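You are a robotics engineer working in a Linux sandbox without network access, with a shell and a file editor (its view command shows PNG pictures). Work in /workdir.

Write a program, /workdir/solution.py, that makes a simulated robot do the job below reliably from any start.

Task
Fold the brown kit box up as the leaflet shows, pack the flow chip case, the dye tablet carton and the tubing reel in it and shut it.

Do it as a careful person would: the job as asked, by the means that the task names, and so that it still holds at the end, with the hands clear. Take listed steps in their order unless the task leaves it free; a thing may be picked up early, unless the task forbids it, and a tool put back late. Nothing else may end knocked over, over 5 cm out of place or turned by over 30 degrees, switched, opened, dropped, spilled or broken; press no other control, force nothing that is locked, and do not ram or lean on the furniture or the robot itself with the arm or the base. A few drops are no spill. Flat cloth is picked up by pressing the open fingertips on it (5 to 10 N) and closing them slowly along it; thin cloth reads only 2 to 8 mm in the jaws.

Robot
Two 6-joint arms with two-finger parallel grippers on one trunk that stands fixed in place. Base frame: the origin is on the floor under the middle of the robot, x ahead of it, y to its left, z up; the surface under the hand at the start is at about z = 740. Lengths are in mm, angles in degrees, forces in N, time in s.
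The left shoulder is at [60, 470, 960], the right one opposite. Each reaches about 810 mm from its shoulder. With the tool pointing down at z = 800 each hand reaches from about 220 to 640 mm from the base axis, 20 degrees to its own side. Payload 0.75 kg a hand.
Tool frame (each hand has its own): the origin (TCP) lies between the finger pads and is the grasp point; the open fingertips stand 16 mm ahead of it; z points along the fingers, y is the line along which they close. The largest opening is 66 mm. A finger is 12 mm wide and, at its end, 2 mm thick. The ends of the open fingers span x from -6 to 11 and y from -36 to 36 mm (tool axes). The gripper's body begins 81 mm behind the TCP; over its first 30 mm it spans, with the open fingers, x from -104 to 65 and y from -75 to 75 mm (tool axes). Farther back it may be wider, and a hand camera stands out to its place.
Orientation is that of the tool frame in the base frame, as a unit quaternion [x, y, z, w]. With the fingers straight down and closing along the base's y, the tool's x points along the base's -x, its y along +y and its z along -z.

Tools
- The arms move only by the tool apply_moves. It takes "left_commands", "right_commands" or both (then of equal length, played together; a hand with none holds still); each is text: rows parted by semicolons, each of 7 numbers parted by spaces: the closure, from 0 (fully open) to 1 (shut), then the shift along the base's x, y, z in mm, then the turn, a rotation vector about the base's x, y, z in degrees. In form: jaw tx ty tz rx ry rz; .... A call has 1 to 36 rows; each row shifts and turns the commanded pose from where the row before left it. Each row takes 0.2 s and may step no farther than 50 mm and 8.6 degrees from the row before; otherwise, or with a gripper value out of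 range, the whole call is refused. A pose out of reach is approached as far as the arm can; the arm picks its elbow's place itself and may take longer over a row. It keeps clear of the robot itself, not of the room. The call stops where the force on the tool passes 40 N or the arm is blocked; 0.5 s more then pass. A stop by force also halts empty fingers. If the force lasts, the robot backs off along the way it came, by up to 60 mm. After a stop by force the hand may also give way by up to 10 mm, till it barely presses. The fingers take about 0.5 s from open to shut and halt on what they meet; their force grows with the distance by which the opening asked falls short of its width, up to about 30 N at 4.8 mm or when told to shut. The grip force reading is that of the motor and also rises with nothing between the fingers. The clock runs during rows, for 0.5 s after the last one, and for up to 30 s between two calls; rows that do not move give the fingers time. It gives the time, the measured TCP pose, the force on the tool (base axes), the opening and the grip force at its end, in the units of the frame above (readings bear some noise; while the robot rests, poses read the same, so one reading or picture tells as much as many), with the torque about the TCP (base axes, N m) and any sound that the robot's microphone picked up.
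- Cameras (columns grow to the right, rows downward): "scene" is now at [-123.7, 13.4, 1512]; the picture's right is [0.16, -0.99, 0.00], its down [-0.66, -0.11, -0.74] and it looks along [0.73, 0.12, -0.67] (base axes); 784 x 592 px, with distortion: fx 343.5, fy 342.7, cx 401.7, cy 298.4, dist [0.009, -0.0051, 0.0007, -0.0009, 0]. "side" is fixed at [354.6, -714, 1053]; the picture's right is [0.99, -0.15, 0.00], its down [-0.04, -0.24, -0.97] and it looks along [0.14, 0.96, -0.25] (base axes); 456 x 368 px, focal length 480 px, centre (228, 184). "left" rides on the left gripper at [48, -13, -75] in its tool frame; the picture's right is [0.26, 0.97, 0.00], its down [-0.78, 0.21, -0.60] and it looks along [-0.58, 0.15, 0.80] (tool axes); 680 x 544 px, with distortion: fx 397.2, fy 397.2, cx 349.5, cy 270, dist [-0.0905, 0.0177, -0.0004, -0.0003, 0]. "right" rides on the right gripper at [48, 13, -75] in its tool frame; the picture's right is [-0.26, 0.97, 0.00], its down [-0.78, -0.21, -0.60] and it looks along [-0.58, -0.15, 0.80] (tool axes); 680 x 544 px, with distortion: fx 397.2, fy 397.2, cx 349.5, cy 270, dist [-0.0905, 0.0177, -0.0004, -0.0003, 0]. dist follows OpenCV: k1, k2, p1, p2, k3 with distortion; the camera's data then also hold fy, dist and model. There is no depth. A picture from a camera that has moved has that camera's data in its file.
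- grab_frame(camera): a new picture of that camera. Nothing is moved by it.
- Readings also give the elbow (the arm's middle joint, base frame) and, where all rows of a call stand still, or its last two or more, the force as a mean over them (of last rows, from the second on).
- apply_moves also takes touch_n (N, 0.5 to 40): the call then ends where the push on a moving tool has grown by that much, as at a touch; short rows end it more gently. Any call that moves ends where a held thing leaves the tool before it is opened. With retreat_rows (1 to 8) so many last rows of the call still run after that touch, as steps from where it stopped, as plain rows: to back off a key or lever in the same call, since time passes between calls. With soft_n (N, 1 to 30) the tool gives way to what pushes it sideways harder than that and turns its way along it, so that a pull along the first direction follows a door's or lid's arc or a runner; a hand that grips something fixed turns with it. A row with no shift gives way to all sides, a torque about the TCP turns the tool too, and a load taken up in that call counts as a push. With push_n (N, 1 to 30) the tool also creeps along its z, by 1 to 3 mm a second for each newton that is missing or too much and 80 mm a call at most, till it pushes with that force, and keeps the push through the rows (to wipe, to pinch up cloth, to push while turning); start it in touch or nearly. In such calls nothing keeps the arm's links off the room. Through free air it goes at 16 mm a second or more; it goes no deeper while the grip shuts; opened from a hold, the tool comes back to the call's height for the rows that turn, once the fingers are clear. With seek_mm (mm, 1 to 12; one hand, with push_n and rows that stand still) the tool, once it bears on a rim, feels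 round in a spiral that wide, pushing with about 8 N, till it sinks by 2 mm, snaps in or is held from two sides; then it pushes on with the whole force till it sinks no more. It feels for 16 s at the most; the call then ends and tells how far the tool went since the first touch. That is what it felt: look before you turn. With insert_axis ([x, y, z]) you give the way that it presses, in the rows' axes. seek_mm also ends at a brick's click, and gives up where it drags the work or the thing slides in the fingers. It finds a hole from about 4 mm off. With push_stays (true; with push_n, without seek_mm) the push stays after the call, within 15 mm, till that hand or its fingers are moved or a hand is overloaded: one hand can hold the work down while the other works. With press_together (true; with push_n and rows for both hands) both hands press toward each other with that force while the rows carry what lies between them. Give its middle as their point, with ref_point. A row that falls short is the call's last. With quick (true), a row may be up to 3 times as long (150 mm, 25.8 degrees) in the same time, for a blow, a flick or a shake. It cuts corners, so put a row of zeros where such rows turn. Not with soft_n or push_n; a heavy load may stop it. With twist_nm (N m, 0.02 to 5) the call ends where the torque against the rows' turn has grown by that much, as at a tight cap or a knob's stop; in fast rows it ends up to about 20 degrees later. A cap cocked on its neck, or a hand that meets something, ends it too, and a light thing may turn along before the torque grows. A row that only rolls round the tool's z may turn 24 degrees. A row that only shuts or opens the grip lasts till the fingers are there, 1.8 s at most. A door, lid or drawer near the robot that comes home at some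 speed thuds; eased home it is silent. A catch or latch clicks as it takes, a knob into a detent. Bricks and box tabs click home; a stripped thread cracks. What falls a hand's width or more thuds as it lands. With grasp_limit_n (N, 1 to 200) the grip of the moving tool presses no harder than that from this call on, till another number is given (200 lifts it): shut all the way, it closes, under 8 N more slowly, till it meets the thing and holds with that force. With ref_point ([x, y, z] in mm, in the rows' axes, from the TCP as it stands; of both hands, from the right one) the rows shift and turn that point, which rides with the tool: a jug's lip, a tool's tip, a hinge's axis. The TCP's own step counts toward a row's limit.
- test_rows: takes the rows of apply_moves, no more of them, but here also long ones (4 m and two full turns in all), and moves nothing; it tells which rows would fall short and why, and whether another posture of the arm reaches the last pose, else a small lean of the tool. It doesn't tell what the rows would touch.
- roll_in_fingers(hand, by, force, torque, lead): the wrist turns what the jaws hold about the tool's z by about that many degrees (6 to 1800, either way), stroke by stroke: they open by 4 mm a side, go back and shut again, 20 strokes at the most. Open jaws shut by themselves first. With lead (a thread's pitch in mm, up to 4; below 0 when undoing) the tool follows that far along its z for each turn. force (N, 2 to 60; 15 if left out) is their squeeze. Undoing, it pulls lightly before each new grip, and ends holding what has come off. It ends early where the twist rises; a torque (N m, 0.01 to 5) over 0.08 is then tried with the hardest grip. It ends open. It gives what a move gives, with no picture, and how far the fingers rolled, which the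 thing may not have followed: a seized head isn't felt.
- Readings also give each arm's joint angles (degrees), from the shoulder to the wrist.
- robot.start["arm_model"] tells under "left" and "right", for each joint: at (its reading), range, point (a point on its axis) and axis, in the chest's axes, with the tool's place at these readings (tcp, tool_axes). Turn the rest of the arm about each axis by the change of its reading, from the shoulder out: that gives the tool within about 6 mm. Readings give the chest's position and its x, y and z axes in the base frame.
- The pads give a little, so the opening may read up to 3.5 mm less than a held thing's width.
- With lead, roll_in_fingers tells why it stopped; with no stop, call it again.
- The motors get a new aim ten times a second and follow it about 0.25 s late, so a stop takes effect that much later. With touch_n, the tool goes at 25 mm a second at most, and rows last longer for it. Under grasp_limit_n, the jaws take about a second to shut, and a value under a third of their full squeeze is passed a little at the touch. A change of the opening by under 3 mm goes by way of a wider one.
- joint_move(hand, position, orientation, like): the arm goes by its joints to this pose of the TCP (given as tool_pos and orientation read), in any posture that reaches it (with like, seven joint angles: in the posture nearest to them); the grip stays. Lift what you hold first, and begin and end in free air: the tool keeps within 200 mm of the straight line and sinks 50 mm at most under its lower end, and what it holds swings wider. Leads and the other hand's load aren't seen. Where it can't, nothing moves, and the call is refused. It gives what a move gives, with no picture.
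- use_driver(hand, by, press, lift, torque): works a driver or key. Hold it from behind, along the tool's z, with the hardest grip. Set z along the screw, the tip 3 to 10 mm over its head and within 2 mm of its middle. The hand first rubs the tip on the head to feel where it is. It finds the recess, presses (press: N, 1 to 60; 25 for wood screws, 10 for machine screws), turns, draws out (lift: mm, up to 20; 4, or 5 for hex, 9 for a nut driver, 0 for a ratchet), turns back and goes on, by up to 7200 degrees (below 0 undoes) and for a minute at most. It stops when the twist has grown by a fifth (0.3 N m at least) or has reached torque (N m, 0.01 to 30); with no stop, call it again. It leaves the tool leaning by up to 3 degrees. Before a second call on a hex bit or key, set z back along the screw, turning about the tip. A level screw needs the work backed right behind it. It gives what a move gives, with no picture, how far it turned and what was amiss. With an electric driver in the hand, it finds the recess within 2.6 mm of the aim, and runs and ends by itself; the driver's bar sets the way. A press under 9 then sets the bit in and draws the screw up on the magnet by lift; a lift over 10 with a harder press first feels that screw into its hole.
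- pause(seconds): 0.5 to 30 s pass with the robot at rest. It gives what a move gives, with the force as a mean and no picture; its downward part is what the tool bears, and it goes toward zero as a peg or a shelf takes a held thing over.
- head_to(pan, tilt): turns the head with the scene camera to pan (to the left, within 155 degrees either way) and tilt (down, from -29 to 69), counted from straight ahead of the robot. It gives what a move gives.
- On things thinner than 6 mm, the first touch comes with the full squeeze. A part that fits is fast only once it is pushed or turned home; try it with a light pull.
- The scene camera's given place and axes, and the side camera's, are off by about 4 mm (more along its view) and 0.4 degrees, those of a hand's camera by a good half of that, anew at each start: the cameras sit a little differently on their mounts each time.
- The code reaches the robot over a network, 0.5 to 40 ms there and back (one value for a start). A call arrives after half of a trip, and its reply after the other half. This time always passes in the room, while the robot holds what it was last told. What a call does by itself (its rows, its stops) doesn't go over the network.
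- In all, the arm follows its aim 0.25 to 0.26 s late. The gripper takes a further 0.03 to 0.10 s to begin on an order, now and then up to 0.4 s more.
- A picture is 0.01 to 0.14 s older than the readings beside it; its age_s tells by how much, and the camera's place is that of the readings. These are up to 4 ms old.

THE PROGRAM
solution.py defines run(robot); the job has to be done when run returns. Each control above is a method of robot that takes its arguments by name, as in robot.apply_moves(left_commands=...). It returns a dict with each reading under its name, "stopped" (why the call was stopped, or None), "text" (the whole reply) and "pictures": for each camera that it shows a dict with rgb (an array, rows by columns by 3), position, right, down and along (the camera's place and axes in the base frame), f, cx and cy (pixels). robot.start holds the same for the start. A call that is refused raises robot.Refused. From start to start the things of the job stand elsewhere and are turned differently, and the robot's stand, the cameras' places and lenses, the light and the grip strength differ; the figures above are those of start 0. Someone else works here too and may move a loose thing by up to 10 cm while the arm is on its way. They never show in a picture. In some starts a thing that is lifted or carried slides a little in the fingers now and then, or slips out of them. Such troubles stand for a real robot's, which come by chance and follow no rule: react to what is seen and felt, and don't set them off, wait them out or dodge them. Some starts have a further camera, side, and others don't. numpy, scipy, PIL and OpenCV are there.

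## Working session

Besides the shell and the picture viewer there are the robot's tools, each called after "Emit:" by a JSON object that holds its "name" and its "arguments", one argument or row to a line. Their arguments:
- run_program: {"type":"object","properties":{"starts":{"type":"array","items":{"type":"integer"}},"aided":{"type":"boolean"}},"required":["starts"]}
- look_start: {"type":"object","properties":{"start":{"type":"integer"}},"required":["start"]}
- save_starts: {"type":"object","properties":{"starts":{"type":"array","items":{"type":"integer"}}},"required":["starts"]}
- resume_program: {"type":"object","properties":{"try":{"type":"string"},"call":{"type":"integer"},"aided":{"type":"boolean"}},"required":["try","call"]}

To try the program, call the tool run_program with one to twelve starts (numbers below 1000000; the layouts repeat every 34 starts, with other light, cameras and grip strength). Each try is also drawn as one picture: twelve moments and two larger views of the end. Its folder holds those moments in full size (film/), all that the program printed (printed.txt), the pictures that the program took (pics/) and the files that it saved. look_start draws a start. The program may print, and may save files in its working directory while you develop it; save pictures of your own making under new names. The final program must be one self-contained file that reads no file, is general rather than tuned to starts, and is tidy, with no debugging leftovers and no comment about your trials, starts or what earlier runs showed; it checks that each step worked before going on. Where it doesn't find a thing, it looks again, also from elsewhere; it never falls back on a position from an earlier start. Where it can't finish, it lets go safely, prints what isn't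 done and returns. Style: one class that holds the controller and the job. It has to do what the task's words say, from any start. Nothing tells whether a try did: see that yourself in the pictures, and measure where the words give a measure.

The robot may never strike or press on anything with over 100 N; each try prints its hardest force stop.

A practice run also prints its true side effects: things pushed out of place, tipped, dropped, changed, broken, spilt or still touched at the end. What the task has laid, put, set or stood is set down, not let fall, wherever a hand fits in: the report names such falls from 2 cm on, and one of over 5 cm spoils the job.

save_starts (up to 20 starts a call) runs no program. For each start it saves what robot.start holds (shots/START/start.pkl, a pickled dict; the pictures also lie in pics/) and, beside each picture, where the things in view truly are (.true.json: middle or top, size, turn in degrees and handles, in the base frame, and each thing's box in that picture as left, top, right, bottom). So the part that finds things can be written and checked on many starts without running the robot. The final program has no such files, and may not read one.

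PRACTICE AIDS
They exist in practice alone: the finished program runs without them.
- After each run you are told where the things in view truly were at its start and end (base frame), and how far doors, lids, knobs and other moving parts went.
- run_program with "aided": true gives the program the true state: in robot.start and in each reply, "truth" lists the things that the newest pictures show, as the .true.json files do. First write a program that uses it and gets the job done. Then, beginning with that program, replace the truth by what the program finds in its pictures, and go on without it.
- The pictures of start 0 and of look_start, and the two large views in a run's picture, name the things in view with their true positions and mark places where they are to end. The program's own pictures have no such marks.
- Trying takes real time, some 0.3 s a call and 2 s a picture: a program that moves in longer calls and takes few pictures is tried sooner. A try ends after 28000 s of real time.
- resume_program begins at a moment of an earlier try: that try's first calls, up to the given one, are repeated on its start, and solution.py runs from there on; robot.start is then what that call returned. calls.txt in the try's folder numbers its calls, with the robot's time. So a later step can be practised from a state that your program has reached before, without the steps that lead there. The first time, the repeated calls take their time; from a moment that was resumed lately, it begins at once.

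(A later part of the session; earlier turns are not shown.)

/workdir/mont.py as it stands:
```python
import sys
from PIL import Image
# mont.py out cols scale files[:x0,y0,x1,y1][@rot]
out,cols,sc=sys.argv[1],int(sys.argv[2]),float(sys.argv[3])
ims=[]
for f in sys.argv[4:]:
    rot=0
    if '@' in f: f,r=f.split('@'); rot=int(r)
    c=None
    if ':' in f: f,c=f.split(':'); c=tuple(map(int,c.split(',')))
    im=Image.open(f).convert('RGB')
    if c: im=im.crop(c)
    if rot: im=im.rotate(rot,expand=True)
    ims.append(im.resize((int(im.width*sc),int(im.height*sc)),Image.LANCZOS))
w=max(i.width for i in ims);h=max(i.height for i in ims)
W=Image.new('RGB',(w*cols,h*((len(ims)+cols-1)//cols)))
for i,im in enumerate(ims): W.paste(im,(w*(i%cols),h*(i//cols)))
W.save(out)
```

```bash
cd /workdir && cat dev/ctl.py dev/job.py dev/dbg.py build.py n.sh
```

```text
class KitPacker:
    """Controller of the two arms, and the job."""

    def __init__(self, robot):
        self.robot = robot
        self.reply = robot.start
        self.offset = {h: np.zeros(6) for h in HANDS}
        self.stand = {h: np.eye(4) for h in HANDS}
        self.mount = {h: np.zeros(6) for h in HANDS + ("scene",)}
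        self.lead = {h: LEAD.copy() for h in HANDS}
        self.lags = {h: [] for h in HANDS}
        self.command, self.aim, self.posture, self.way, self.trim = {}, {}, {}, {}, {}
        for hand in HANDS:
            self.take_over(hand, self.reply[hand + "_opening"])
        self.box = np.eye(4)

    # ------------------------------------------------------------------ arms

    def read_pose(self, hand):
        return pose(Rotation.from_quat(self.reply[hand + "_orientation"]).as_matrix(), self.reply[hand + "_tool_pos"])

    def read_angles(self, hand):
        s = -SIDE[hand]
        told = np.delete(self.reply[hand + "_joint angles"], 2) * [s, 1, 1, s, 1, s]
        finer = arm_angles(hand, self.read_pose(hand), told)
        return finer if finer is not None and np.abs(finer - told).max() < 2 else told

    def tip(self, hand, q=None):
        """The calibrated frame midway between the ends of the fingers."""
        q = self.read_angles(hand) if q is None else q
        return self.stand[hand] @ arm_frames(hand, q + self.offset[hand])[-1] @ pose(p=TIP)

    def take_over(self, hand, opening):
        """Go on from where the hand is."""
        T = self.tip(hand)
        self.command[hand], self.posture[hand] = self.read_pose(hand), self.read_angles(hand)
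        self.aim[hand] = Way(T[:3, 3], T[:3, :3], opening)
        self.way[hand], self.trim[hand] = np.zeros(6), np.zeros(6)

    def solve(self, hand, way, like=None):
        """Motor angles for a waypoint, or None."""
        like = (0, 0, 0, 0, 90, 0) if like is None else like + self.offset[hand]
        q = arm_angles(hand, inverse(self.stand[hand]) @ pose(way.R, way.p - way.R @ TIP), like)
        if q is None:
            return None
        q = q - self.offset[hand]
        return q if np.all(q > JOINT_RANGE[0]) and np.all(q < JOINT_RANGE[1]) else None

    @staticmethod
    def flatten(hand, way):
        """A waypoint as numbers to blend; its axes become a lean and a twist counted from the arm's heading."""
        axis = np.cross(-EZ, way.R[:, 2])
        lean = axis * math.degrees(math.atan2(np.linalg.norm(axis), -way.R[2, 2])) / max(np.linalg.norm(axis), 1e-9)
        upright = from_rotvec(-lean) @ way.R @ DOWN
        wrist = way.p - way.R @ (TIP + WRIST_TO_TCP * EZ) - SHOULDER[hand]
        heading = math.degrees(math.atan2(wrist[1], wrist[0]))
        twist = heading + wrap(math.degrees(math.atan2(upright[1, 0], upright[0, 0])) - heading)
        return np.array([*way.p, lean[0], lean[1], twist, way.opening, *way.force])

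    def rows(self, paths, pace):
        """Cut the hands' paths into rows of at most pace mm that are played together."""
        rows = {h: [] for h in paths}
        for k in range(max(map(len, paths.values()))):
            ends, count = {}, 1
            for hand, path in paths.items():
                whole = [self.aim[hand]] + list(path)
                a, b = ends[hand] = [self.flatten(hand, whole[min(i, len(path))]) for i in (k, k + 1)]
                count = max(count, np.linalg.norm((b - a)[:3]) / pace, abs(b - a)[6] / 22,
                            np.linalg.norm((b - a)[3:6]) / min(7.0, 1 + pace / 2), np.linalg.norm((b - a)[7:]) / 6)
            for hand, (a, b) in ends.items():
                for x in np.linspace(a, b, math.ceil(count - 1e-6) + 1)[1:]:
                    rows[hand].append(Way(x[:3], from_rotvec([x[3], x[4], 0]) @ turn(EZ, x[5]) @ DOWN, x[6], x[7:]))
        return rows

    def plan(self, paths, pace=30):
        """The commanded poses for these paths, or None if the arms cannot follow them.

        Each motor is aimed beyond its goal by what friction, the arm's weight and the force asked take up."""
        plans = {}
        for hand, rows in self.rows(paths, pace).items():
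            q, sense, plans[hand] = self.posture[hand], self.way[hand], []
            for way in rows:
                goal = self.solve(hand, way, q)
                if goal is None or np.abs(goal - q).max() > 25:
                    return None
                goal = goal + self.trim[hand]
                q, sense = goal, np.clip(sense + (goal - q) / 0.05, -1, 1)
                weight, push = joint_torques(q, way.force)
                lead = (self.lead[hand] * [0.8 * sense, weight, np.ones(6)]).sum(0) + push / STIFFNESS
                plans[hand].append((arm_frames(hand, q + lead)[-1], way, q, sense))
        return plans

    def move(self, paths, pace=30, **options):
        """Lead the hands through their waypoints."""
        plans = self.plan(paths, pace)
        if plans is None:
            raise RuntimeError(f"no reach to {[np.round(path[-1].p).tolist() for path in paths.values()]}")
        for first in range(0, max(map(len, plans.values())), 36):
            texts = {}
            for hand, plan in plans.items():
                lines = []
                for T, way, q, sense in plan[first:first + 36]:
                    before = self.command[hand]
                    shift, spin = T[:3, 3] - before[:3, 3], rotvec(T[:3, :3] @ before[:3, :3].T)
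                    shift *= 49.9 / max(np.linalg.norm(shift), 49.9)
                    spin *= 8.5 / max(np.linalg.norm(spin), 8.5)
                    row = np.round([1 - np.clip(way.opening, 0, OPENING) / OPENING, *shift, *spin], 3)
                    lines.append(" ".join(f"{v:.3f}" for v in row))
                    self.command[hand] = pose(from_rotvec(row[4:]) @ before[:3, :3], before[:3, 3] + row[1:4])
                    self.aim[hand], self.posture[hand], self.way[hand] = way, q, sense
                texts[hand + "_commands"] = "; ".join(lines)
            self.reply = self.robot.apply_moves(**texts, **options)
            if self.reply["stopped"] or "out of reach" in self.reply["text"]:
                for hand in plans:
                    self.take_over(hand, self.aim[hand].opening)
                raise RuntimeError("a move ended early: " + (self.reply["stopped"] or " ".join(
                    line for line in self.reply["text"].splitlines() if "out of reach" in line)))

    def learn_lag(self, hand):
        """Refit the lead to what the motors, at rest in free air, have lagged behind their commands."""
        q, before = self.read_angles(hand), self.lead[hand].copy()
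        causes = [self.way[hand], joint_torques(q)[0], np.ones(6)]
        self.lags[hand].append(causes + [arm_angles(hand, self.command[hand], q) - q])
        seen = np.array(self.lags[hand][-40:])
        for i in range(6):
            A, prior = seen[:, :3, i], np.diag((0.2 / LEAD_SPREAD[:, i]) ** 2)
            self.lead[hand][:, i] = np.linalg.solve(A.T @ A + prior, A.T @ seen[:, 3, i] + prior @ LEAD[:, i])
        self.lead[hand][0] = np.maximum(self.lead[hand][0], 0)
        change = ((before - self.lead[hand]) * causes).sum(0)
        self.trim[hand], self.posture[hand] = self.trim[hand] + change, self.posture[hand] + change

    def settle(self, hands, within=1.0, tries=3):
        """Trim the commands till the hands are where they are meant to be."""
        for _ in range(tries):
            off = [h for h in hands if np.linalg.norm(self.tip(h)[:3, 3] - self.aim[h].p) > within]
            if not off:
                return
            for hand in off:
                miss = self.posture[hand] - self.trim[hand] - self.read_angles(hand)
                self.trim[hand] = np.clip(self.trim[hand] + 0.85 * miss, -2.5, 2.5)
            self.move({h: [self.aim[h]] for h in off})

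    def reach(self, paths, pace=30, within=1.0):
        """Move through free air and come to rest exactly."""
        for hand in paths:
            self.trim[hand] = np.zeros(6)
        self.move({h: list(path) + [path[-1]] for h, path in paths.items()}, pace)
        for hand in paths:
            self.learn_lag(hand)
        self.settle(list(paths), within)

    def park_pose(self, hand):
        return Way(np.array([370.0, SIDE[hand] * 420, 1000]), DOWN)

    def anchor(self, hand):
        """Give the hand, in free air, an absolute command, so that later rows count from a known pose."""
        T = arm_frames(hand, self.posture[hand])[-1]
        self.reply = self.robot.joint_move(hand=hand, position=T[:3, 3].tolist(),
                                           orientation=Rotation.from_matrix(T[:3, :3]).as_quat().tolist())
        self.command[hand], self.way[hand] = T, np.zeros(6)

    # ------------------------------------------------------------------ poses at the box

    def at(self, point, along, closing, opening=0.0, finger=None, force=(0, 0, 0)):
        """A waypoint, given in the box's axes, that has the lowest corner of the fingers' ends at point.

        With finger (a direction) it is the inner face of the finger on that side that lies there."""
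        R = facing(along, closing)
        p = np.array(point, float)
        if finger is not None:
            p -= R[:, 1] * np.sign(R[:, 1] @ finger) * opening / 2
        p[2] += abs(R[2, 0]) * TIP_WIDTH / 2 + abs(R[2, 1]) * TIP_THICKNESS
        return Way(carry(self.box, p), self.box[:3, :3] @ R, opening, self.box[:3, :3] @ force)

    @staticmethod
    def raised(waypoint, by):
        return Way(waypoint.p + by * EZ, waypoint.R, waypoint.opening)


np.set_printoptions(precision=2, suppress=True, linewidth=200)
SHORT = {'right side':'side+','left side':'side-','right front ear':'fear+','left front ear':'fear-','right back ear':'bear+','left back ear':'bear-','front wall':'front','wall top':'top','inner wall':'inner','back wall':'back','lid':'lid','lid flap':'flap','right lid wing':'wing+','left lid wing':'wing-'}
class Spy:
    def __init__(self, robot):
        self.r = robot; self.start = robot.start; self.n = 0; self.log = []; self.truth = {}; self.npic = 0
        self.eat(robot.start)
    def eat(self, r):
        self.fresh = [t['name'] for t in r.get('truth', [])]
        for t in r.get('truth', []): self.truth[t['name']] = t
    def __getattr__(self, k):
        def f(**kw):
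            self.n += 1
            r = getattr(self.r, k)(**kw); self.eat(r)
            self.log.append((k, kw, {a: b for a, b in r.items() if a != 'pictures'}))
            for l in r['text'].splitlines():
                if 'sound' in l or 'heard' in l or 'microphone' in l: OUT.write('[%d] %s\n' % (self.n, l))
            return r
        return f
OUT = open('notes.txt', 'w')
class Dev(KitPacker):
    def __init__(self, robot):
        super().__init__(Spy(robot)); self.robot.Refused = robot.Refused; self.shots = []
    def note(self, *a):
        OUT.write('[%d] ' % self.robot.n + ' '.join('%.2f' % x if isinstance(x, float) else str(x) for x in a) + '\n'); OUT.flush()
    def true_box(self):
        b = self.robot.truth['brown kit box']; return pose(turn(EZ, b['yaw']), [*b['centre'][:2], TABLE_Z])
    def true_angles(self):
        return {SHORT[k[14:]]: t['now'] for k, t in self.robot.truth.items() if k[14:] in SHORT and k in self.robot.fresh}
    def tell(self, tag, hand=None):
        s = ''
        if 'brown kit box' in self.robot.truth:
            b = self.robot.truth['brown kit box']
            s = 'box %d %d %d y%d t%d ' % (*b['centre'], b['yaw'], b['tilt']) + ' '.join('%s=%.1f' % kv for kv in sorted(self.true_angles().items()) if abs(kv[1]) > .25)
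        if hand:
            s += ' | tip %s err %s F %s' % (carry(inverse(self.box), self.tip(hand)[:3, 3]).round(1), ((self.tip(hand)[:3, 3] - self.aim[hand][0]) @ self.box[:3, :3]).round(1), (np.array(self.reply[hand + '_force']) @ self.box[:3, :3]).round(1))
        self.note(tag, s)
    def state(self):
        s = {k: v for k, v in self.__dict__.items() if k not in ('robot', 'shots', 'reply')}
        s['aim'] = {h: tuple(w) for h, w in self.aim.items()}
        return pickle.loads(pickle.dumps(s))
    def look(self, name):
        cam = super().look(name)
        self.shots.append(dict({k: v for k, v in cam.items() if not (isinstance(v, np.ndarray) and v.size > 100)}, n=self.robot.n, state=self.state(), reply={k: v for k, v in self.reply.items() if k != 'pictures'}, truth={k: self.robot.truth[k] for k in self.robot.fresh}))
        return cam
    def move(self, paths, *a, **k):
        super().move(paths, *a, **k)
        self.robot.log[-1][2]['ctl'] = {h: (self.command[h], self.way[h], self.posture[h] - self.trim[h], self.aim[h].force) for h in paths}
    def mark(self, tag):
        pickle.dump(self.state(), open('state_%s.pkl' % tag, 'wb')); self.tell('MARK ' + tag)
    def restore(self, blob, n):
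        self.__dict__.update(pickle.loads(blob)); self.robot.n = n
        self.aim = {h: Way(*w) for h, w in self.aim.items()}
    def finish(self):
        pickle.dump((self.shots, self.robot.log), open('log.pkl', 'wb'))
def run(robot):
    d = Dev(robot)
    try:
        if RESUME: d.restore(*RESUME)
        experiment(d)
    except Exception:
        import traceback; d.note(' / '.join(l.strip()[-110:] for l in traceback.format_exc().splitlines() if not l.startswith('    '))[-500:]); print('EXCEPTION')
    d.finish()
def setup(d):
    d.box=d.true_box()
    d.move({h:[d.park_pose(h)] for h in HANDS},45)
    for h in HANDS: d.anchor(h)
    d.reply=d.robot.head_to(pan=0,tilt=55)
    d.calibrate()
    d.note(difference(d.true_box(),d.box),d.residual,d.mount)
    d.look('scene'); d.mark('cal')
tn=lambda a: math.tan(math.radians(a)); sn=lambda a: math.sin(math.radians(a)); cs=lambda a: math.cos(math.radians(a))
import sys,re,os
# build.py experiment.py [rundir tag]
src=''.join(open('dev/'+f).read() for f in ('kin.py','ctl.py','vis.py','job.py','dbg.py') if os.path.exists('dev/'+f))+open(sys.argv[1]).read()
if len(sys.argv)>2:
    n=int(re.findall(r'\[(\d+)\] MARK %s '%re.escape(sys.argv[3]),open(f'runs/{sys.argv[2]}/notes.txt').read())[-1])
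    src+='\nRESUME=(%r,%d)\n'%(open(f'runs/{sys.argv[2]}/state_{sys.argv[3]}.pkl','rb').read(),n); print('call',n)
else: src+='\nRESUME=None\n'
open('solution.py','w').write(src); compile(src,'s','exec')
#!/bin/bash
# notes of a run (default newest)
R=${1:-$(ls runs | tail -1)}; cat runs/$R*/notes.txt | tr -s ' ' | cut -c1-${2:-220}
```

```bash
cd /workdir && cat dev/vis.py e9.py dry.py
```

```text
    # ------------------------------------------------------------------ cameras

    def look(self, name):
        """A new picture, with its camera's calibrated pose as T."""
        cam = dict(self.robot.grab_frame(camera=name)["pictures"][name], name=name)
        U, _, V = np.linalg.svd(np.column_stack([cam["right"], cam["down"], cam["along"]]))
        cam["given"] = pose(U @ V, cam["position"])
        cam.setdefault("fy", cam["f"])
        cam["dist"] = np.asarray(cam.get("dist", np.zeros(5)), float)
        if name in HANDS:
            cam["angles"] = self.read_angles(name)
            cam["given"] = inverse(self.read_pose(name)) @ cam["given"]
        cam["T"] = self.camera_pose(cam, self.offset, self.stand, self.mount)
        return self.prepare(cam)

    @staticmethod
    def prepare(cam):
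        """Add the smoothed picture, its warmth (red less blue) and the mask of what is not the black robot."""
        cam["smooth"] = cv2.GaussianBlur(cam["rgb"].astype(np.float32), (0, 0), 0.8)
        cam["warmth"] = cam["smooth"][..., 0] - cam["smooth"][..., 2]
        light = cam["smooth"].max(-1)
        bright = (light > 0.5 * np.percentile(light, 75)).astype(np.uint8)
        bright = cv2.morphologyEx(bright, cv2.MORPH_CLOSE, np.ones((9, 9)))
        cam["free"] = cv2.erode(bright, np.ones((7, 7)), borderValue=0)
        return cam

    @staticmethod
    def camera_pose(cam, offset, stand, mount):
        name = cam["name"]
        carrier = stand[name] @ arm_frames(name, cam["angles"] + offset[name])[-1] if name in HANDS else np.eye(4)
        return nudged(carrier @ cam["given"], mount.get(name, np.zeros(6)))

    @staticmethod
    def sample(image, pixels):
        pixels = pixels.astype(np.float32)
        return cv2.remap(image, pixels[..., 0], pixels[..., 1], cv2.INTER_LINEAR, borderValue=0)

    def outline_matches(self, cam, box, reach):
        """Points of the flat blank's outline, the card edges found near them and the normals, in pixels."""
        points, outward = [], []
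        for a, b in zip(OUTLINE, np.roll(OUTLINE, -1, 0)):
            d = unit(b - a)
            for t in np.arange(3, np.linalg.norm(b - a) - 2.9, 4):
                points.append([*(a + d * t), CARD])
                outward.append([d[1], -d[0], 0])
        points, outward = np.array(points), np.array(outward)
        at = project(cam, carry(box, points))
        tangent = project(cam, carry(box, points + np.cross(EZ, outward))) - at
        normal = tangent[:, ::-1] * [-1, 1] / (np.linalg.norm(tangent, axis=1, keepdims=True) + 1e-9)
        shifts = np.arange(-reach - 2, reach + 2.01, 0.5)
        line = at[:, None] + shifts[:, None] * normal[:, None]
        warmth, free = self.sample(cam["warmth"], line), self.sample(cam["free"], line)
        drop = (warmth[:, :-4] - warmth[:, 4:]) * free[:, 2:-2]
        k = drop[:, 1:-1].argmax(1) + 1
        a, b, c = (drop[np.arange(len(k)), k + i] for i in (-1, 0, 1))
        shift = shifts[k + 2] + 0.25 * (a - c) / np.minimum(a - 2 * b + c, -1e-6)
        good = (b > 12) & (a <= b) & (c <= b) & (a > 0) & (c > 0)
        return points[good], (at + shift[:, None] * normal)[good], normal[good]

    def fit_camera(self, cam, reaches):
        """Move the camera till the blank's outline fits; gives the matches that then agree."""
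        for reach in reaches:
            points, found, normal = self.outline_matches(cam, self.box, reach)
            if len(points) < 40:
                return None

            def misses(x):
                return ((project({**cam, "T": nudged(cam["T"], x)}, carry(self.box, points)) - found) * normal).sum(1)

            x = least_squares(lambda x: np.append(misses(x), x * 0.15), np.zeros(6), loss="cauchy",
                              f_scale=reach / 6, max_nfev=20).x
            agree = np.abs(misses(x)) < 0.6
            cam = {**cam, "T": nudged(cam["T"], x)}
        return (points[agree], found[agree], normal[agree]) if agree.mean() > 0.75 and agree.sum() > 70 else None

    def adjust(self, views, errors, box):
        """Fit the arms' and cameras' errors and the blank's place, counted from box, to the views of the blank."""

        def split(x):
            stand = {h: pose(from_rotvec([*e[3:], 0]), SHOULDER[h] + e[:3]) @ pose(p=-SHOULDER[h])
                     for h, e in zip(HANDS, x[12:22].reshape(2, 5))}
            return (dict(zip(HANDS, x[:12].reshape(2, 6))), stand,
                    dict(zip(HANDS + ("scene",), x[22:40].reshape(3, 6))), nudged(box, [*x[40:43], 0, 0, x[43]]))

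        def misses(x):
            offset, stand, mount, blank = split(x)
            parts = [x / ERROR_SPREAD]
            for cam, (points, found, normal) in views:
                T = self.camera_pose(cam, offset, stand, mount)
                parts.append(((project({**cam, "T": T}, carry(blank, points)) - found) * normal).sum(1) / 1.5)
            return np.concatenate(parts)

        fit = least_squares(misses, errors, method="lm", max_nfev=6 * len(errors))
        self.offset, self.stand, self.mount, self.box = split(fit.x)
        for hand in HANDS:
            T = self.tip(hand, self.posture[hand] - self.trim[hand])
            self.aim[hand] = Way(T[:3, 3], T[:3, :3])
        self.residual = 1.5 * np.sqrt(np.mean(fit.fun[len(errors):] ** 2))
        return fit.x

    def viewpoint(self, hand, target, R, distance):
        """The waypoint from which the hand's camera has the target just beyond the fingertips."""
        eye, gaze = R @ ([48, -13 * SIDE[hand], -75] - TIP), R @ unit([-0.42, 0.11 * SIDE[hand], 0.9])
        return Way(target - distance * gaze - eye, R)

    def next_viewpoint(self, hand, taken, rng):
        """A viewpoint over the blank, within easy reach, that is most unlike the postures taken."""
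        best, score = None, -1
        for _ in range(120):
            R = from_rotvec([*rng.uniform(-32, 32, 2), 0]) @ turn(EZ, rng.uniform(-180, 180)) @ DOWN
            target = carry(self.box, [0, rng.uniform(-40, 130), 0])
            view = self.viewpoint(hand, target, R, rng.uniform(230, 320))
            p, q = view.p, self.solve(hand, view)
            body = p - 120 * R[:, 2]
            if (q is None or q[2] < 30 or q[4] < 25 or p[2] < TABLE_Z + 70 or unit(target - p)[2] > -0.72
                    or not 270 < body[0] < self.box[0, 3] + 70 or p[0] < 250 or SIDE[hand] * body[1] < -120):
                continue
            novelty = min([np.linalg.norm((q - t) * [1, 1.5, 1.5, 1, 1, 0.5]) for t in taken] + [-abs(q[5]) + 400])
            if novelty > score and self.plan({hand: [view]}, 45):
                best, score = view, novelty
        return best

    def calibrate(self):
        """Look at the flat blank from several postures to learn where the fingers truly are."""
        scene = self.look("scene")
        views = [(scene, self.fit_camera(scene, (8, 4, 2)))]
        rng, errors, box = np.random.default_rng(0), 0 * ERROR_SPREAD, self.box
        for hand in HANDS:
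            taken = []
            while len(taken) < 12 and sum(cam["name"] == hand for cam, _ in views) < 7:
                self.reach({hand: [self.next_viewpoint(hand, taken, rng)] * 2}, 45, within=50)
                taken.append(self.posture[hand])
                cam = self.look(hand)
                matches = self.fit_camera(cam, (45, 30, 15, 8, 4, 3))
                if matches:
                    views.append((cam, matches))
                    errors = self.adjust(views, errors, box)
            self.move({hand: [self.park_pose(hand)]}, 45)
def pinching(closing, along):
    y=unit(closing); x=unit(np.cross(y,along)); return np.column_stack([x,y,np.cross(x,y)])
def side(d,h,other,s,v,tilt,lean,hold):
    H=lambda f:d.at(hold[0],hold[1],hold[2],60,force=(0,0,-f))
    d.reach({other:[d.raised(H(0),120),d.raised(H(0),8)]},within=50)
    d.move({other:[H(0),H(26)]},4); d.tell('hold',other)
    n=np.array([s*cs(tilt),0,-sn(tilt)]); R=pinching(n,(0,tn(lean),-1))
    W=lambda r,z,f=(0,0): d.at((s*(81.5+r),v,z),R[:,2],R[:,1],36,finger=n,force=(-s*f[0],0,f[1]))
    T=lambda: (((d.tip(h)[:3,3]-W(0,0).p)@d.box[:3,:3])[::2]*[s,1]).round(1)
    Fo=lambda:((np.array(d.reply[h+'_force'])@d.box[:3,:3])[::2]*[s,-1]).round(0)
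    ang=lambda: d.true_angles().get('side+' if s>0 else 'side-',0.)
    say=lambda t:d.note(t,T(),Fo(),ang())
    d.reach({h:[W(60,120),W(60,6)]},within=50)
    d.move({h:[W(60,-1),W(60,-1,(0,-1))]},4); say('down')
    d.move({h:[W(51,-1),W(51,-1,(4,0)),W(51,-1,(9,0))]},3); d.look(h); say('in'); z0=T()[1]
    for z in range(4,16,2):
        d.move({h:[W(51,z,(9,0))]},3); say(' up')
        if T()[1]>z0+2.6: break
    d.move({h:[W(51,z-1,(6,0)),W(51,z-2,(3,0)),W(51,z-2),W(58,z-2)]},3); say('out')
    d.move({h:[W(58,-1),W(58,-1,(0,-1)),W(50,-1),W(50,-1,(4,0)),W(50,-1,(7,0))]},3); say('in2')
    def A(a,f=7):
        t=min(5,a*.3); return W(50*cs(a),50*sn(a),(f*cs(a)+t*sn(a),-f*sn(a)+t*cs(a)))
    for a in (10,20,30,40):
        d.move({h:[A(a-5),A(a)]},5); say('a%d'%a)
    def S(a,t=0):
        if a<90-tilt: return W(51.2*cs(a)+1.5*sn(a)-14*sn(tilt),max(1,1.5+51.2*sn(a)-1.5*cs(a)-14*cs(tilt)),(t*sn(a),t*cs(a)))
        return W(37*cs(a)+1.5*sn(a),1.5+37*sn(a)-1.5*cs(a),(t*sn(a),t*cs(a)))
    if ang()>15:
        lo=45
        for a in (60,90,105,120,135):
            d.move({h:[S(b,5) for b in range(lo,a+1,5)]},6); say('to%d'%a)
            lo=max(a-50,15)
            d.move({h:[S(b) for b in range(a,lo-1,-10)]},6); say(' back')
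            if a==120: d.reply=d.robot.pause(seconds=10); say(' wait')
            if ang()>84: break
    d.look(h); d.tell('end')
    d.move({h:[d.raised(d.aim[h],100),d.park_pose(h)]},30)
    d.move({other:[H(0),d.raised(H(0),120),d.park_pose(other)]},30)
def experiment(d):
    side(d,'left','right',-1,-50,15,35,((20,15,3),(0,-tn(35),-1),(1,0,0)))
    d.mark('far')
    side(d,'right','left',1,35,18,0,((-20,-30,3),(0,tn(35),-1),(-1,0,0)))
    d.look('scene'); d.mark('near')
# dry run of solution.py against an ideal kinematic robot
import sys,pickle,runpy,os,numpy as np
os.makedirs('/tmp/dry',exist_ok=True)
run=sys.argv[1]; shots,log=pickle.load(open(f'runs/{run}/log.pkl','rb'))
src=open('solution.py').read(); os.chdir('/tmp/dry')
G={}; exec(compile(src,'solution.py','exec'),G)
class R:
    Refused=Exception
    start=[l[2] for l in log if 'left_tool_pos' in l[2]][-1]
    def __getattr__(s,k): return lambda **kw: dict(s.start,stopped=None,text='')
D=G['Dev']; D.read_angles=lambda s,h: s.posture[h] if h in s.posture else np.zeros(6)+30
D.look=lambda s,n: None; D.learn_lag=lambda s,h:None; D.true_angles=lambda s:{'side+':20,'side-':20}
G['run'](R()); print(open('notes.txt').read()[-700:])
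```

View /workdir/start0/pics/000_scene.png

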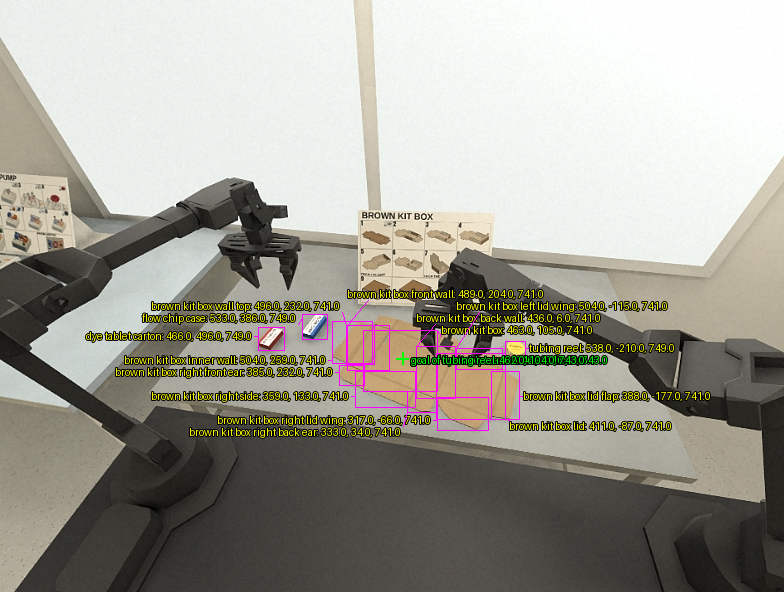

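```bash
cd /workdir && ls pics runs runs/016_start2 runs/016_start2/pics runs/016_start2/film && cat shots/2/pics/*scene*.true.json | python3 -c "
import json,sys
for t in json.load(sys.stdin): print(t)" | cut -c1-420
```

```text
pics:
a.png
b.png
ov.png

runs:
003_start0
004_start0
005_start2
005_start8
006_start26
007_start2
008_start2
009_start2
010_start2
011_start2
012_start2
013_start2
014_start2
015_start2
016_start2
017_start2
018_start2
019_start2
020_start2
021_start2
022_start2

runs/016_start2:
calls.txt
film
film.png
log.pkl
notes.txt
pics
printed.txt
solution.py
state_far.pkl
state_near.pkl

runs/016_start2/film:
00_119s.png
01_126s.png
02_133s.png
03_148s.png
04_158s.png
05_177s.png
06_187s.png
07_210s.png
08_223s.png
09_249s.png
10_264s.png
11_265s.png

runs/016_start2/pics:
058_scene.json
058_scene.png
066_left.json
066_left.png
093_left.json
093_left.png
103_right.json
103_right.png
127_right.json
127_right.png
131_scene.json
131_scene.png
time_s
things
```

```bash
cd /workdir && python3 -c "
import json,glob
d=json.load(open(glob.glob('shots/2/pics/*scene*.true.json')[0]))
for t in d['things']: print(t)" | cut -c1-520; ls runs/00[3-6]*/pics | head -80; python3 mont.py pics/a.png 2 1 runs/016_start2/pics/131_scene.png runs/016_start2/pics/127_right.png
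```

```text
{'name': 'brown kit box', 'centre': [409.0, 7.0, 741.0], 'size': [163.0, 153.0, 3.0], 'yaw': -174.0, 'tilt': 0, 'foot_top_z': [740.0, 743.0], 'box': [329, 235, 392, 291]}
{'name': 'flow chip case', 'centre': [539.0, 295.0, 749.0], 'size': [84.0, 36.0, 18.0], 'yaw': 75.0, 'tilt': 0, 'foot_top_z': [740.0, 758.0], 'box': [245, 235, 277, 249]}
{'name': 'brown kit box inside', 'top': [409.0, 6.0, 743.0], 'size': [136.0, 116.0], 'yaw': -174.0}
{'name': 'dye tablet carton', 'centre': [351.0, 259.0, 749.0], 'size': [66.0, 38.0, 19.0], 'yaw': 76.0, 'tilt': 0, 'foot_top_z': [740.0, 759.0], 'box': [258, 283, 287, 299]}
{'name': 'tubing reel', 'centre': [324.0, -370.0, 749.0], 'size': [50.0, 50.0, 19.0], 'yaw': -8.0, 'tilt': 0, 'foot_top_z': [740.0, 759.0], 'box': [480, 252, 500, 271]}
{'name': 'brown kit box right back ear', 'centre': [312.0, -105.0, 741.0], 'handles': [[319.0, -126.0, 741.0]], 'moves': 'turns', 'axis': [-0.99, -0.1, 0.0], 'pivot': [309.0, -76.0, 741.0], 'now': 0.0, 'shut_open': [90.0, 0.0], 'box': [392, 273, 414, 292]}
{'name': 'brown kit box right lid wing', 'centre': [333.0, -204.0, 741.0], 'handles': [[319.0, -217.0, 741.0]], 'moves': 'turns', 'axis': [-0.1, 0.99, 0.0], 'pivot': [352.0, -199.0, 741.0], 'now': 0.0, 'shut_open': [90.0, 0.0], 'box': [410, 260, 452, 278]}
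{'name': 'brown kit box back wall', 'centre': [419.0, -95.0, 741.0], 'moves': 'turns', 'axis': [-0.99, -0.1, 0.0], 'pivot': [416.0, -69.0, 741.0], 'now': -0.0, 'shut_open': [90.0, 0.0], 'box': [377, 232, 409, 278]}
{'name': 'brown kit box lid', 'centre': [429.0, -191.0, 741.0], 'moves': 'turns', 'axis': [-0.99, -0.1, 0.0], 'pivot': [421.0, -120.0, 741.0], 'now': 0.0, 'shut_open': [90.0, 0.0], 'box': [393, 222, 454, 272]}
{'name': 'brown kit box right side', 'centre': [302.0, -4.0, 741.0], 'moves': 'turns', 'axis': [-0.1, 0.99, 0.0], 'pivot': [327.0, -1.0, 741.0], 'now': -0.0, 'shut_open': [90.0, 0.0], 'box': [341, 278, 396, 306]}
{'name': 'brown kit box inner wall', 'centre': [393.0, 166.0, 741.0], 'handles': [[391.0, 183.0, 741.0]], 'moves': 'turns', 'axis': [0.99, 0.1, 0.0], 'pivot': [395.0, 141.0, 741.0], 'now': -0.0, 'shut_open': [90.0, 0.0], 'box': [294, 252, 320, 299]}
{'name': 'brown kit box lid flap', 'centre': [438.0, -283.0, 741.0], 'handles': [[439.0, -297.0, 741.0]], 'moves': 'turns', 'axis': [-0.99, -0.1, 0.0], 'pivot': [436.0, -262.0, 741.0], 'now': 0.0, 'shut_open': [90.0, 0.0], 'box': [436, 223, 464, 258]}
{'name': 'brown kit box wall top', 'centre': [395.0, 138.0, 741.0], 'moves': 'turns', 'axis': [0.99, 0.1, 0.0], 'pivot': [396.0, 134.0, 741.0], 'now': -0.0, 'shut_open': [90.0, 0.0], 'box': [310, 252, 322, 295]}
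{'name': 'brown kit box left back ear', 'centre': [525.0, -83.0, 741.0], 'handles': [[517.0, -106.0, 741.0]], 'moves': 'turns', 'axis': [-0.99, -0.1, 0.0], 'pivot': [523.0, -55.0, 741.0], 'now': 0.0, 'shut_open': [90.0, 0.0], 'box': [372, 222, 393, 235]}
{'name': 'brown kit box left lid wing', 'centre': [525.0, -185.0, 741.0], 'handles': [[542.0, -195.0, 741.0]], 'moves': 'turns', 'axis': [0.1, -0.99, 0.0], 'pivot': [505.0, -183.0, 741.0], 'now': 0.0, 'shut_open': [90.0, 0.0], 'box': [395, 215, 433, 232]}
{'name': 'brown kit box front wall', 'centre': [398.0, 109.0, 741.0], 'moves': 'turns', 'axis': [0.99, 0.1, 0.0], 'pivot': [401.0, 83.0, 741.0], 'now': -0.0, 'shut_open': [90.0, 0.0], 'box': [312, 247, 340, 296]}
runs/003_start0/pics:
000_left.json
000_left.png
000_right.json
000_right.png
000_scene.json
000_scene.png
000_side.json
000_side.png
003_scene.json
003_scene.png
005_right.json
005_right.png
007_right.json
007_right.png
010_right.json
010_right.png
012_right.json
012_right.png
014_right.json
014_right.png
016_side.json
016_side.png
018_side.json
018_side.png
020_side.json
020_side.png
023_left.json
023_left.png

runs/004_start0/pics:
000_left.json
000_left.png
000_right.json
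000_right.png
000_scene.json
000_scene.png
000_side.json
000_side.png
004_left.json
004_left.png
006_left.json
006_left.png
008_left.json
008_left.png
010_left.json
010_left.png
013_left.json
013_left.png
015_left.json
015_left.png
017_left.json
017_left.png
021_side.json
021_side.png
023_side.json
023_side.png
026_side.json
026_side.png
028_side.json
028_side.png

runs/005_start2/pics:
000_left.json
000_left.png
000_right.json
000_right.png
000_scene.json
000_scene.png
000_side.json
000_side.png
004_scene.json
004_scene.png
006_left.json
006_left.png
009_left.json
009_left.png
011_left.json
011_left.png
014_left.json
```

View /workdir/pics/a.png

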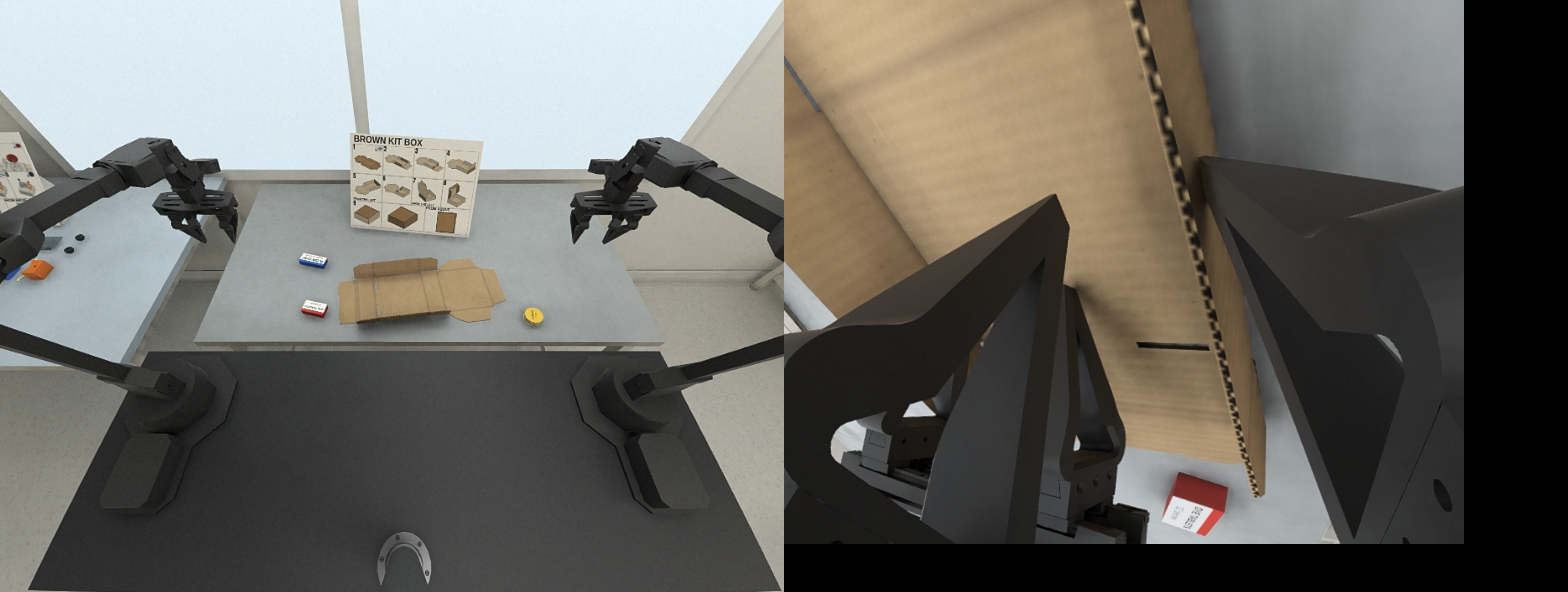

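```bash
cd /workdir && python3 mont.py pics/a.png 4 0.45 runs/003_start0/pics/0{05,07,10,12,14}_right.png runs/003_start0/pics/023_left.png runs/004_start0/pics/0{04,06}_left.png
```

```text
(no output)
```

View /workdir/pics/a.png

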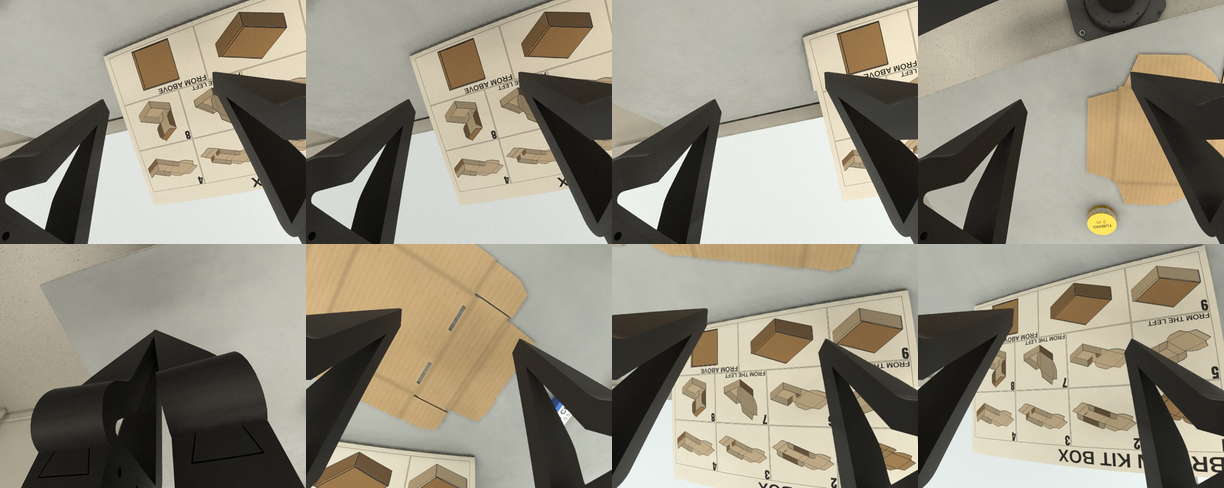

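```bash
cd /workdir && python3 mont.py pics/a.png 2 1.3 runs/004_start0/pics/006_left.png:100,80,680,480@180 runs/003_start0/pics/005_right.png:200,0,680,480@180
```

```text
(no output)
```

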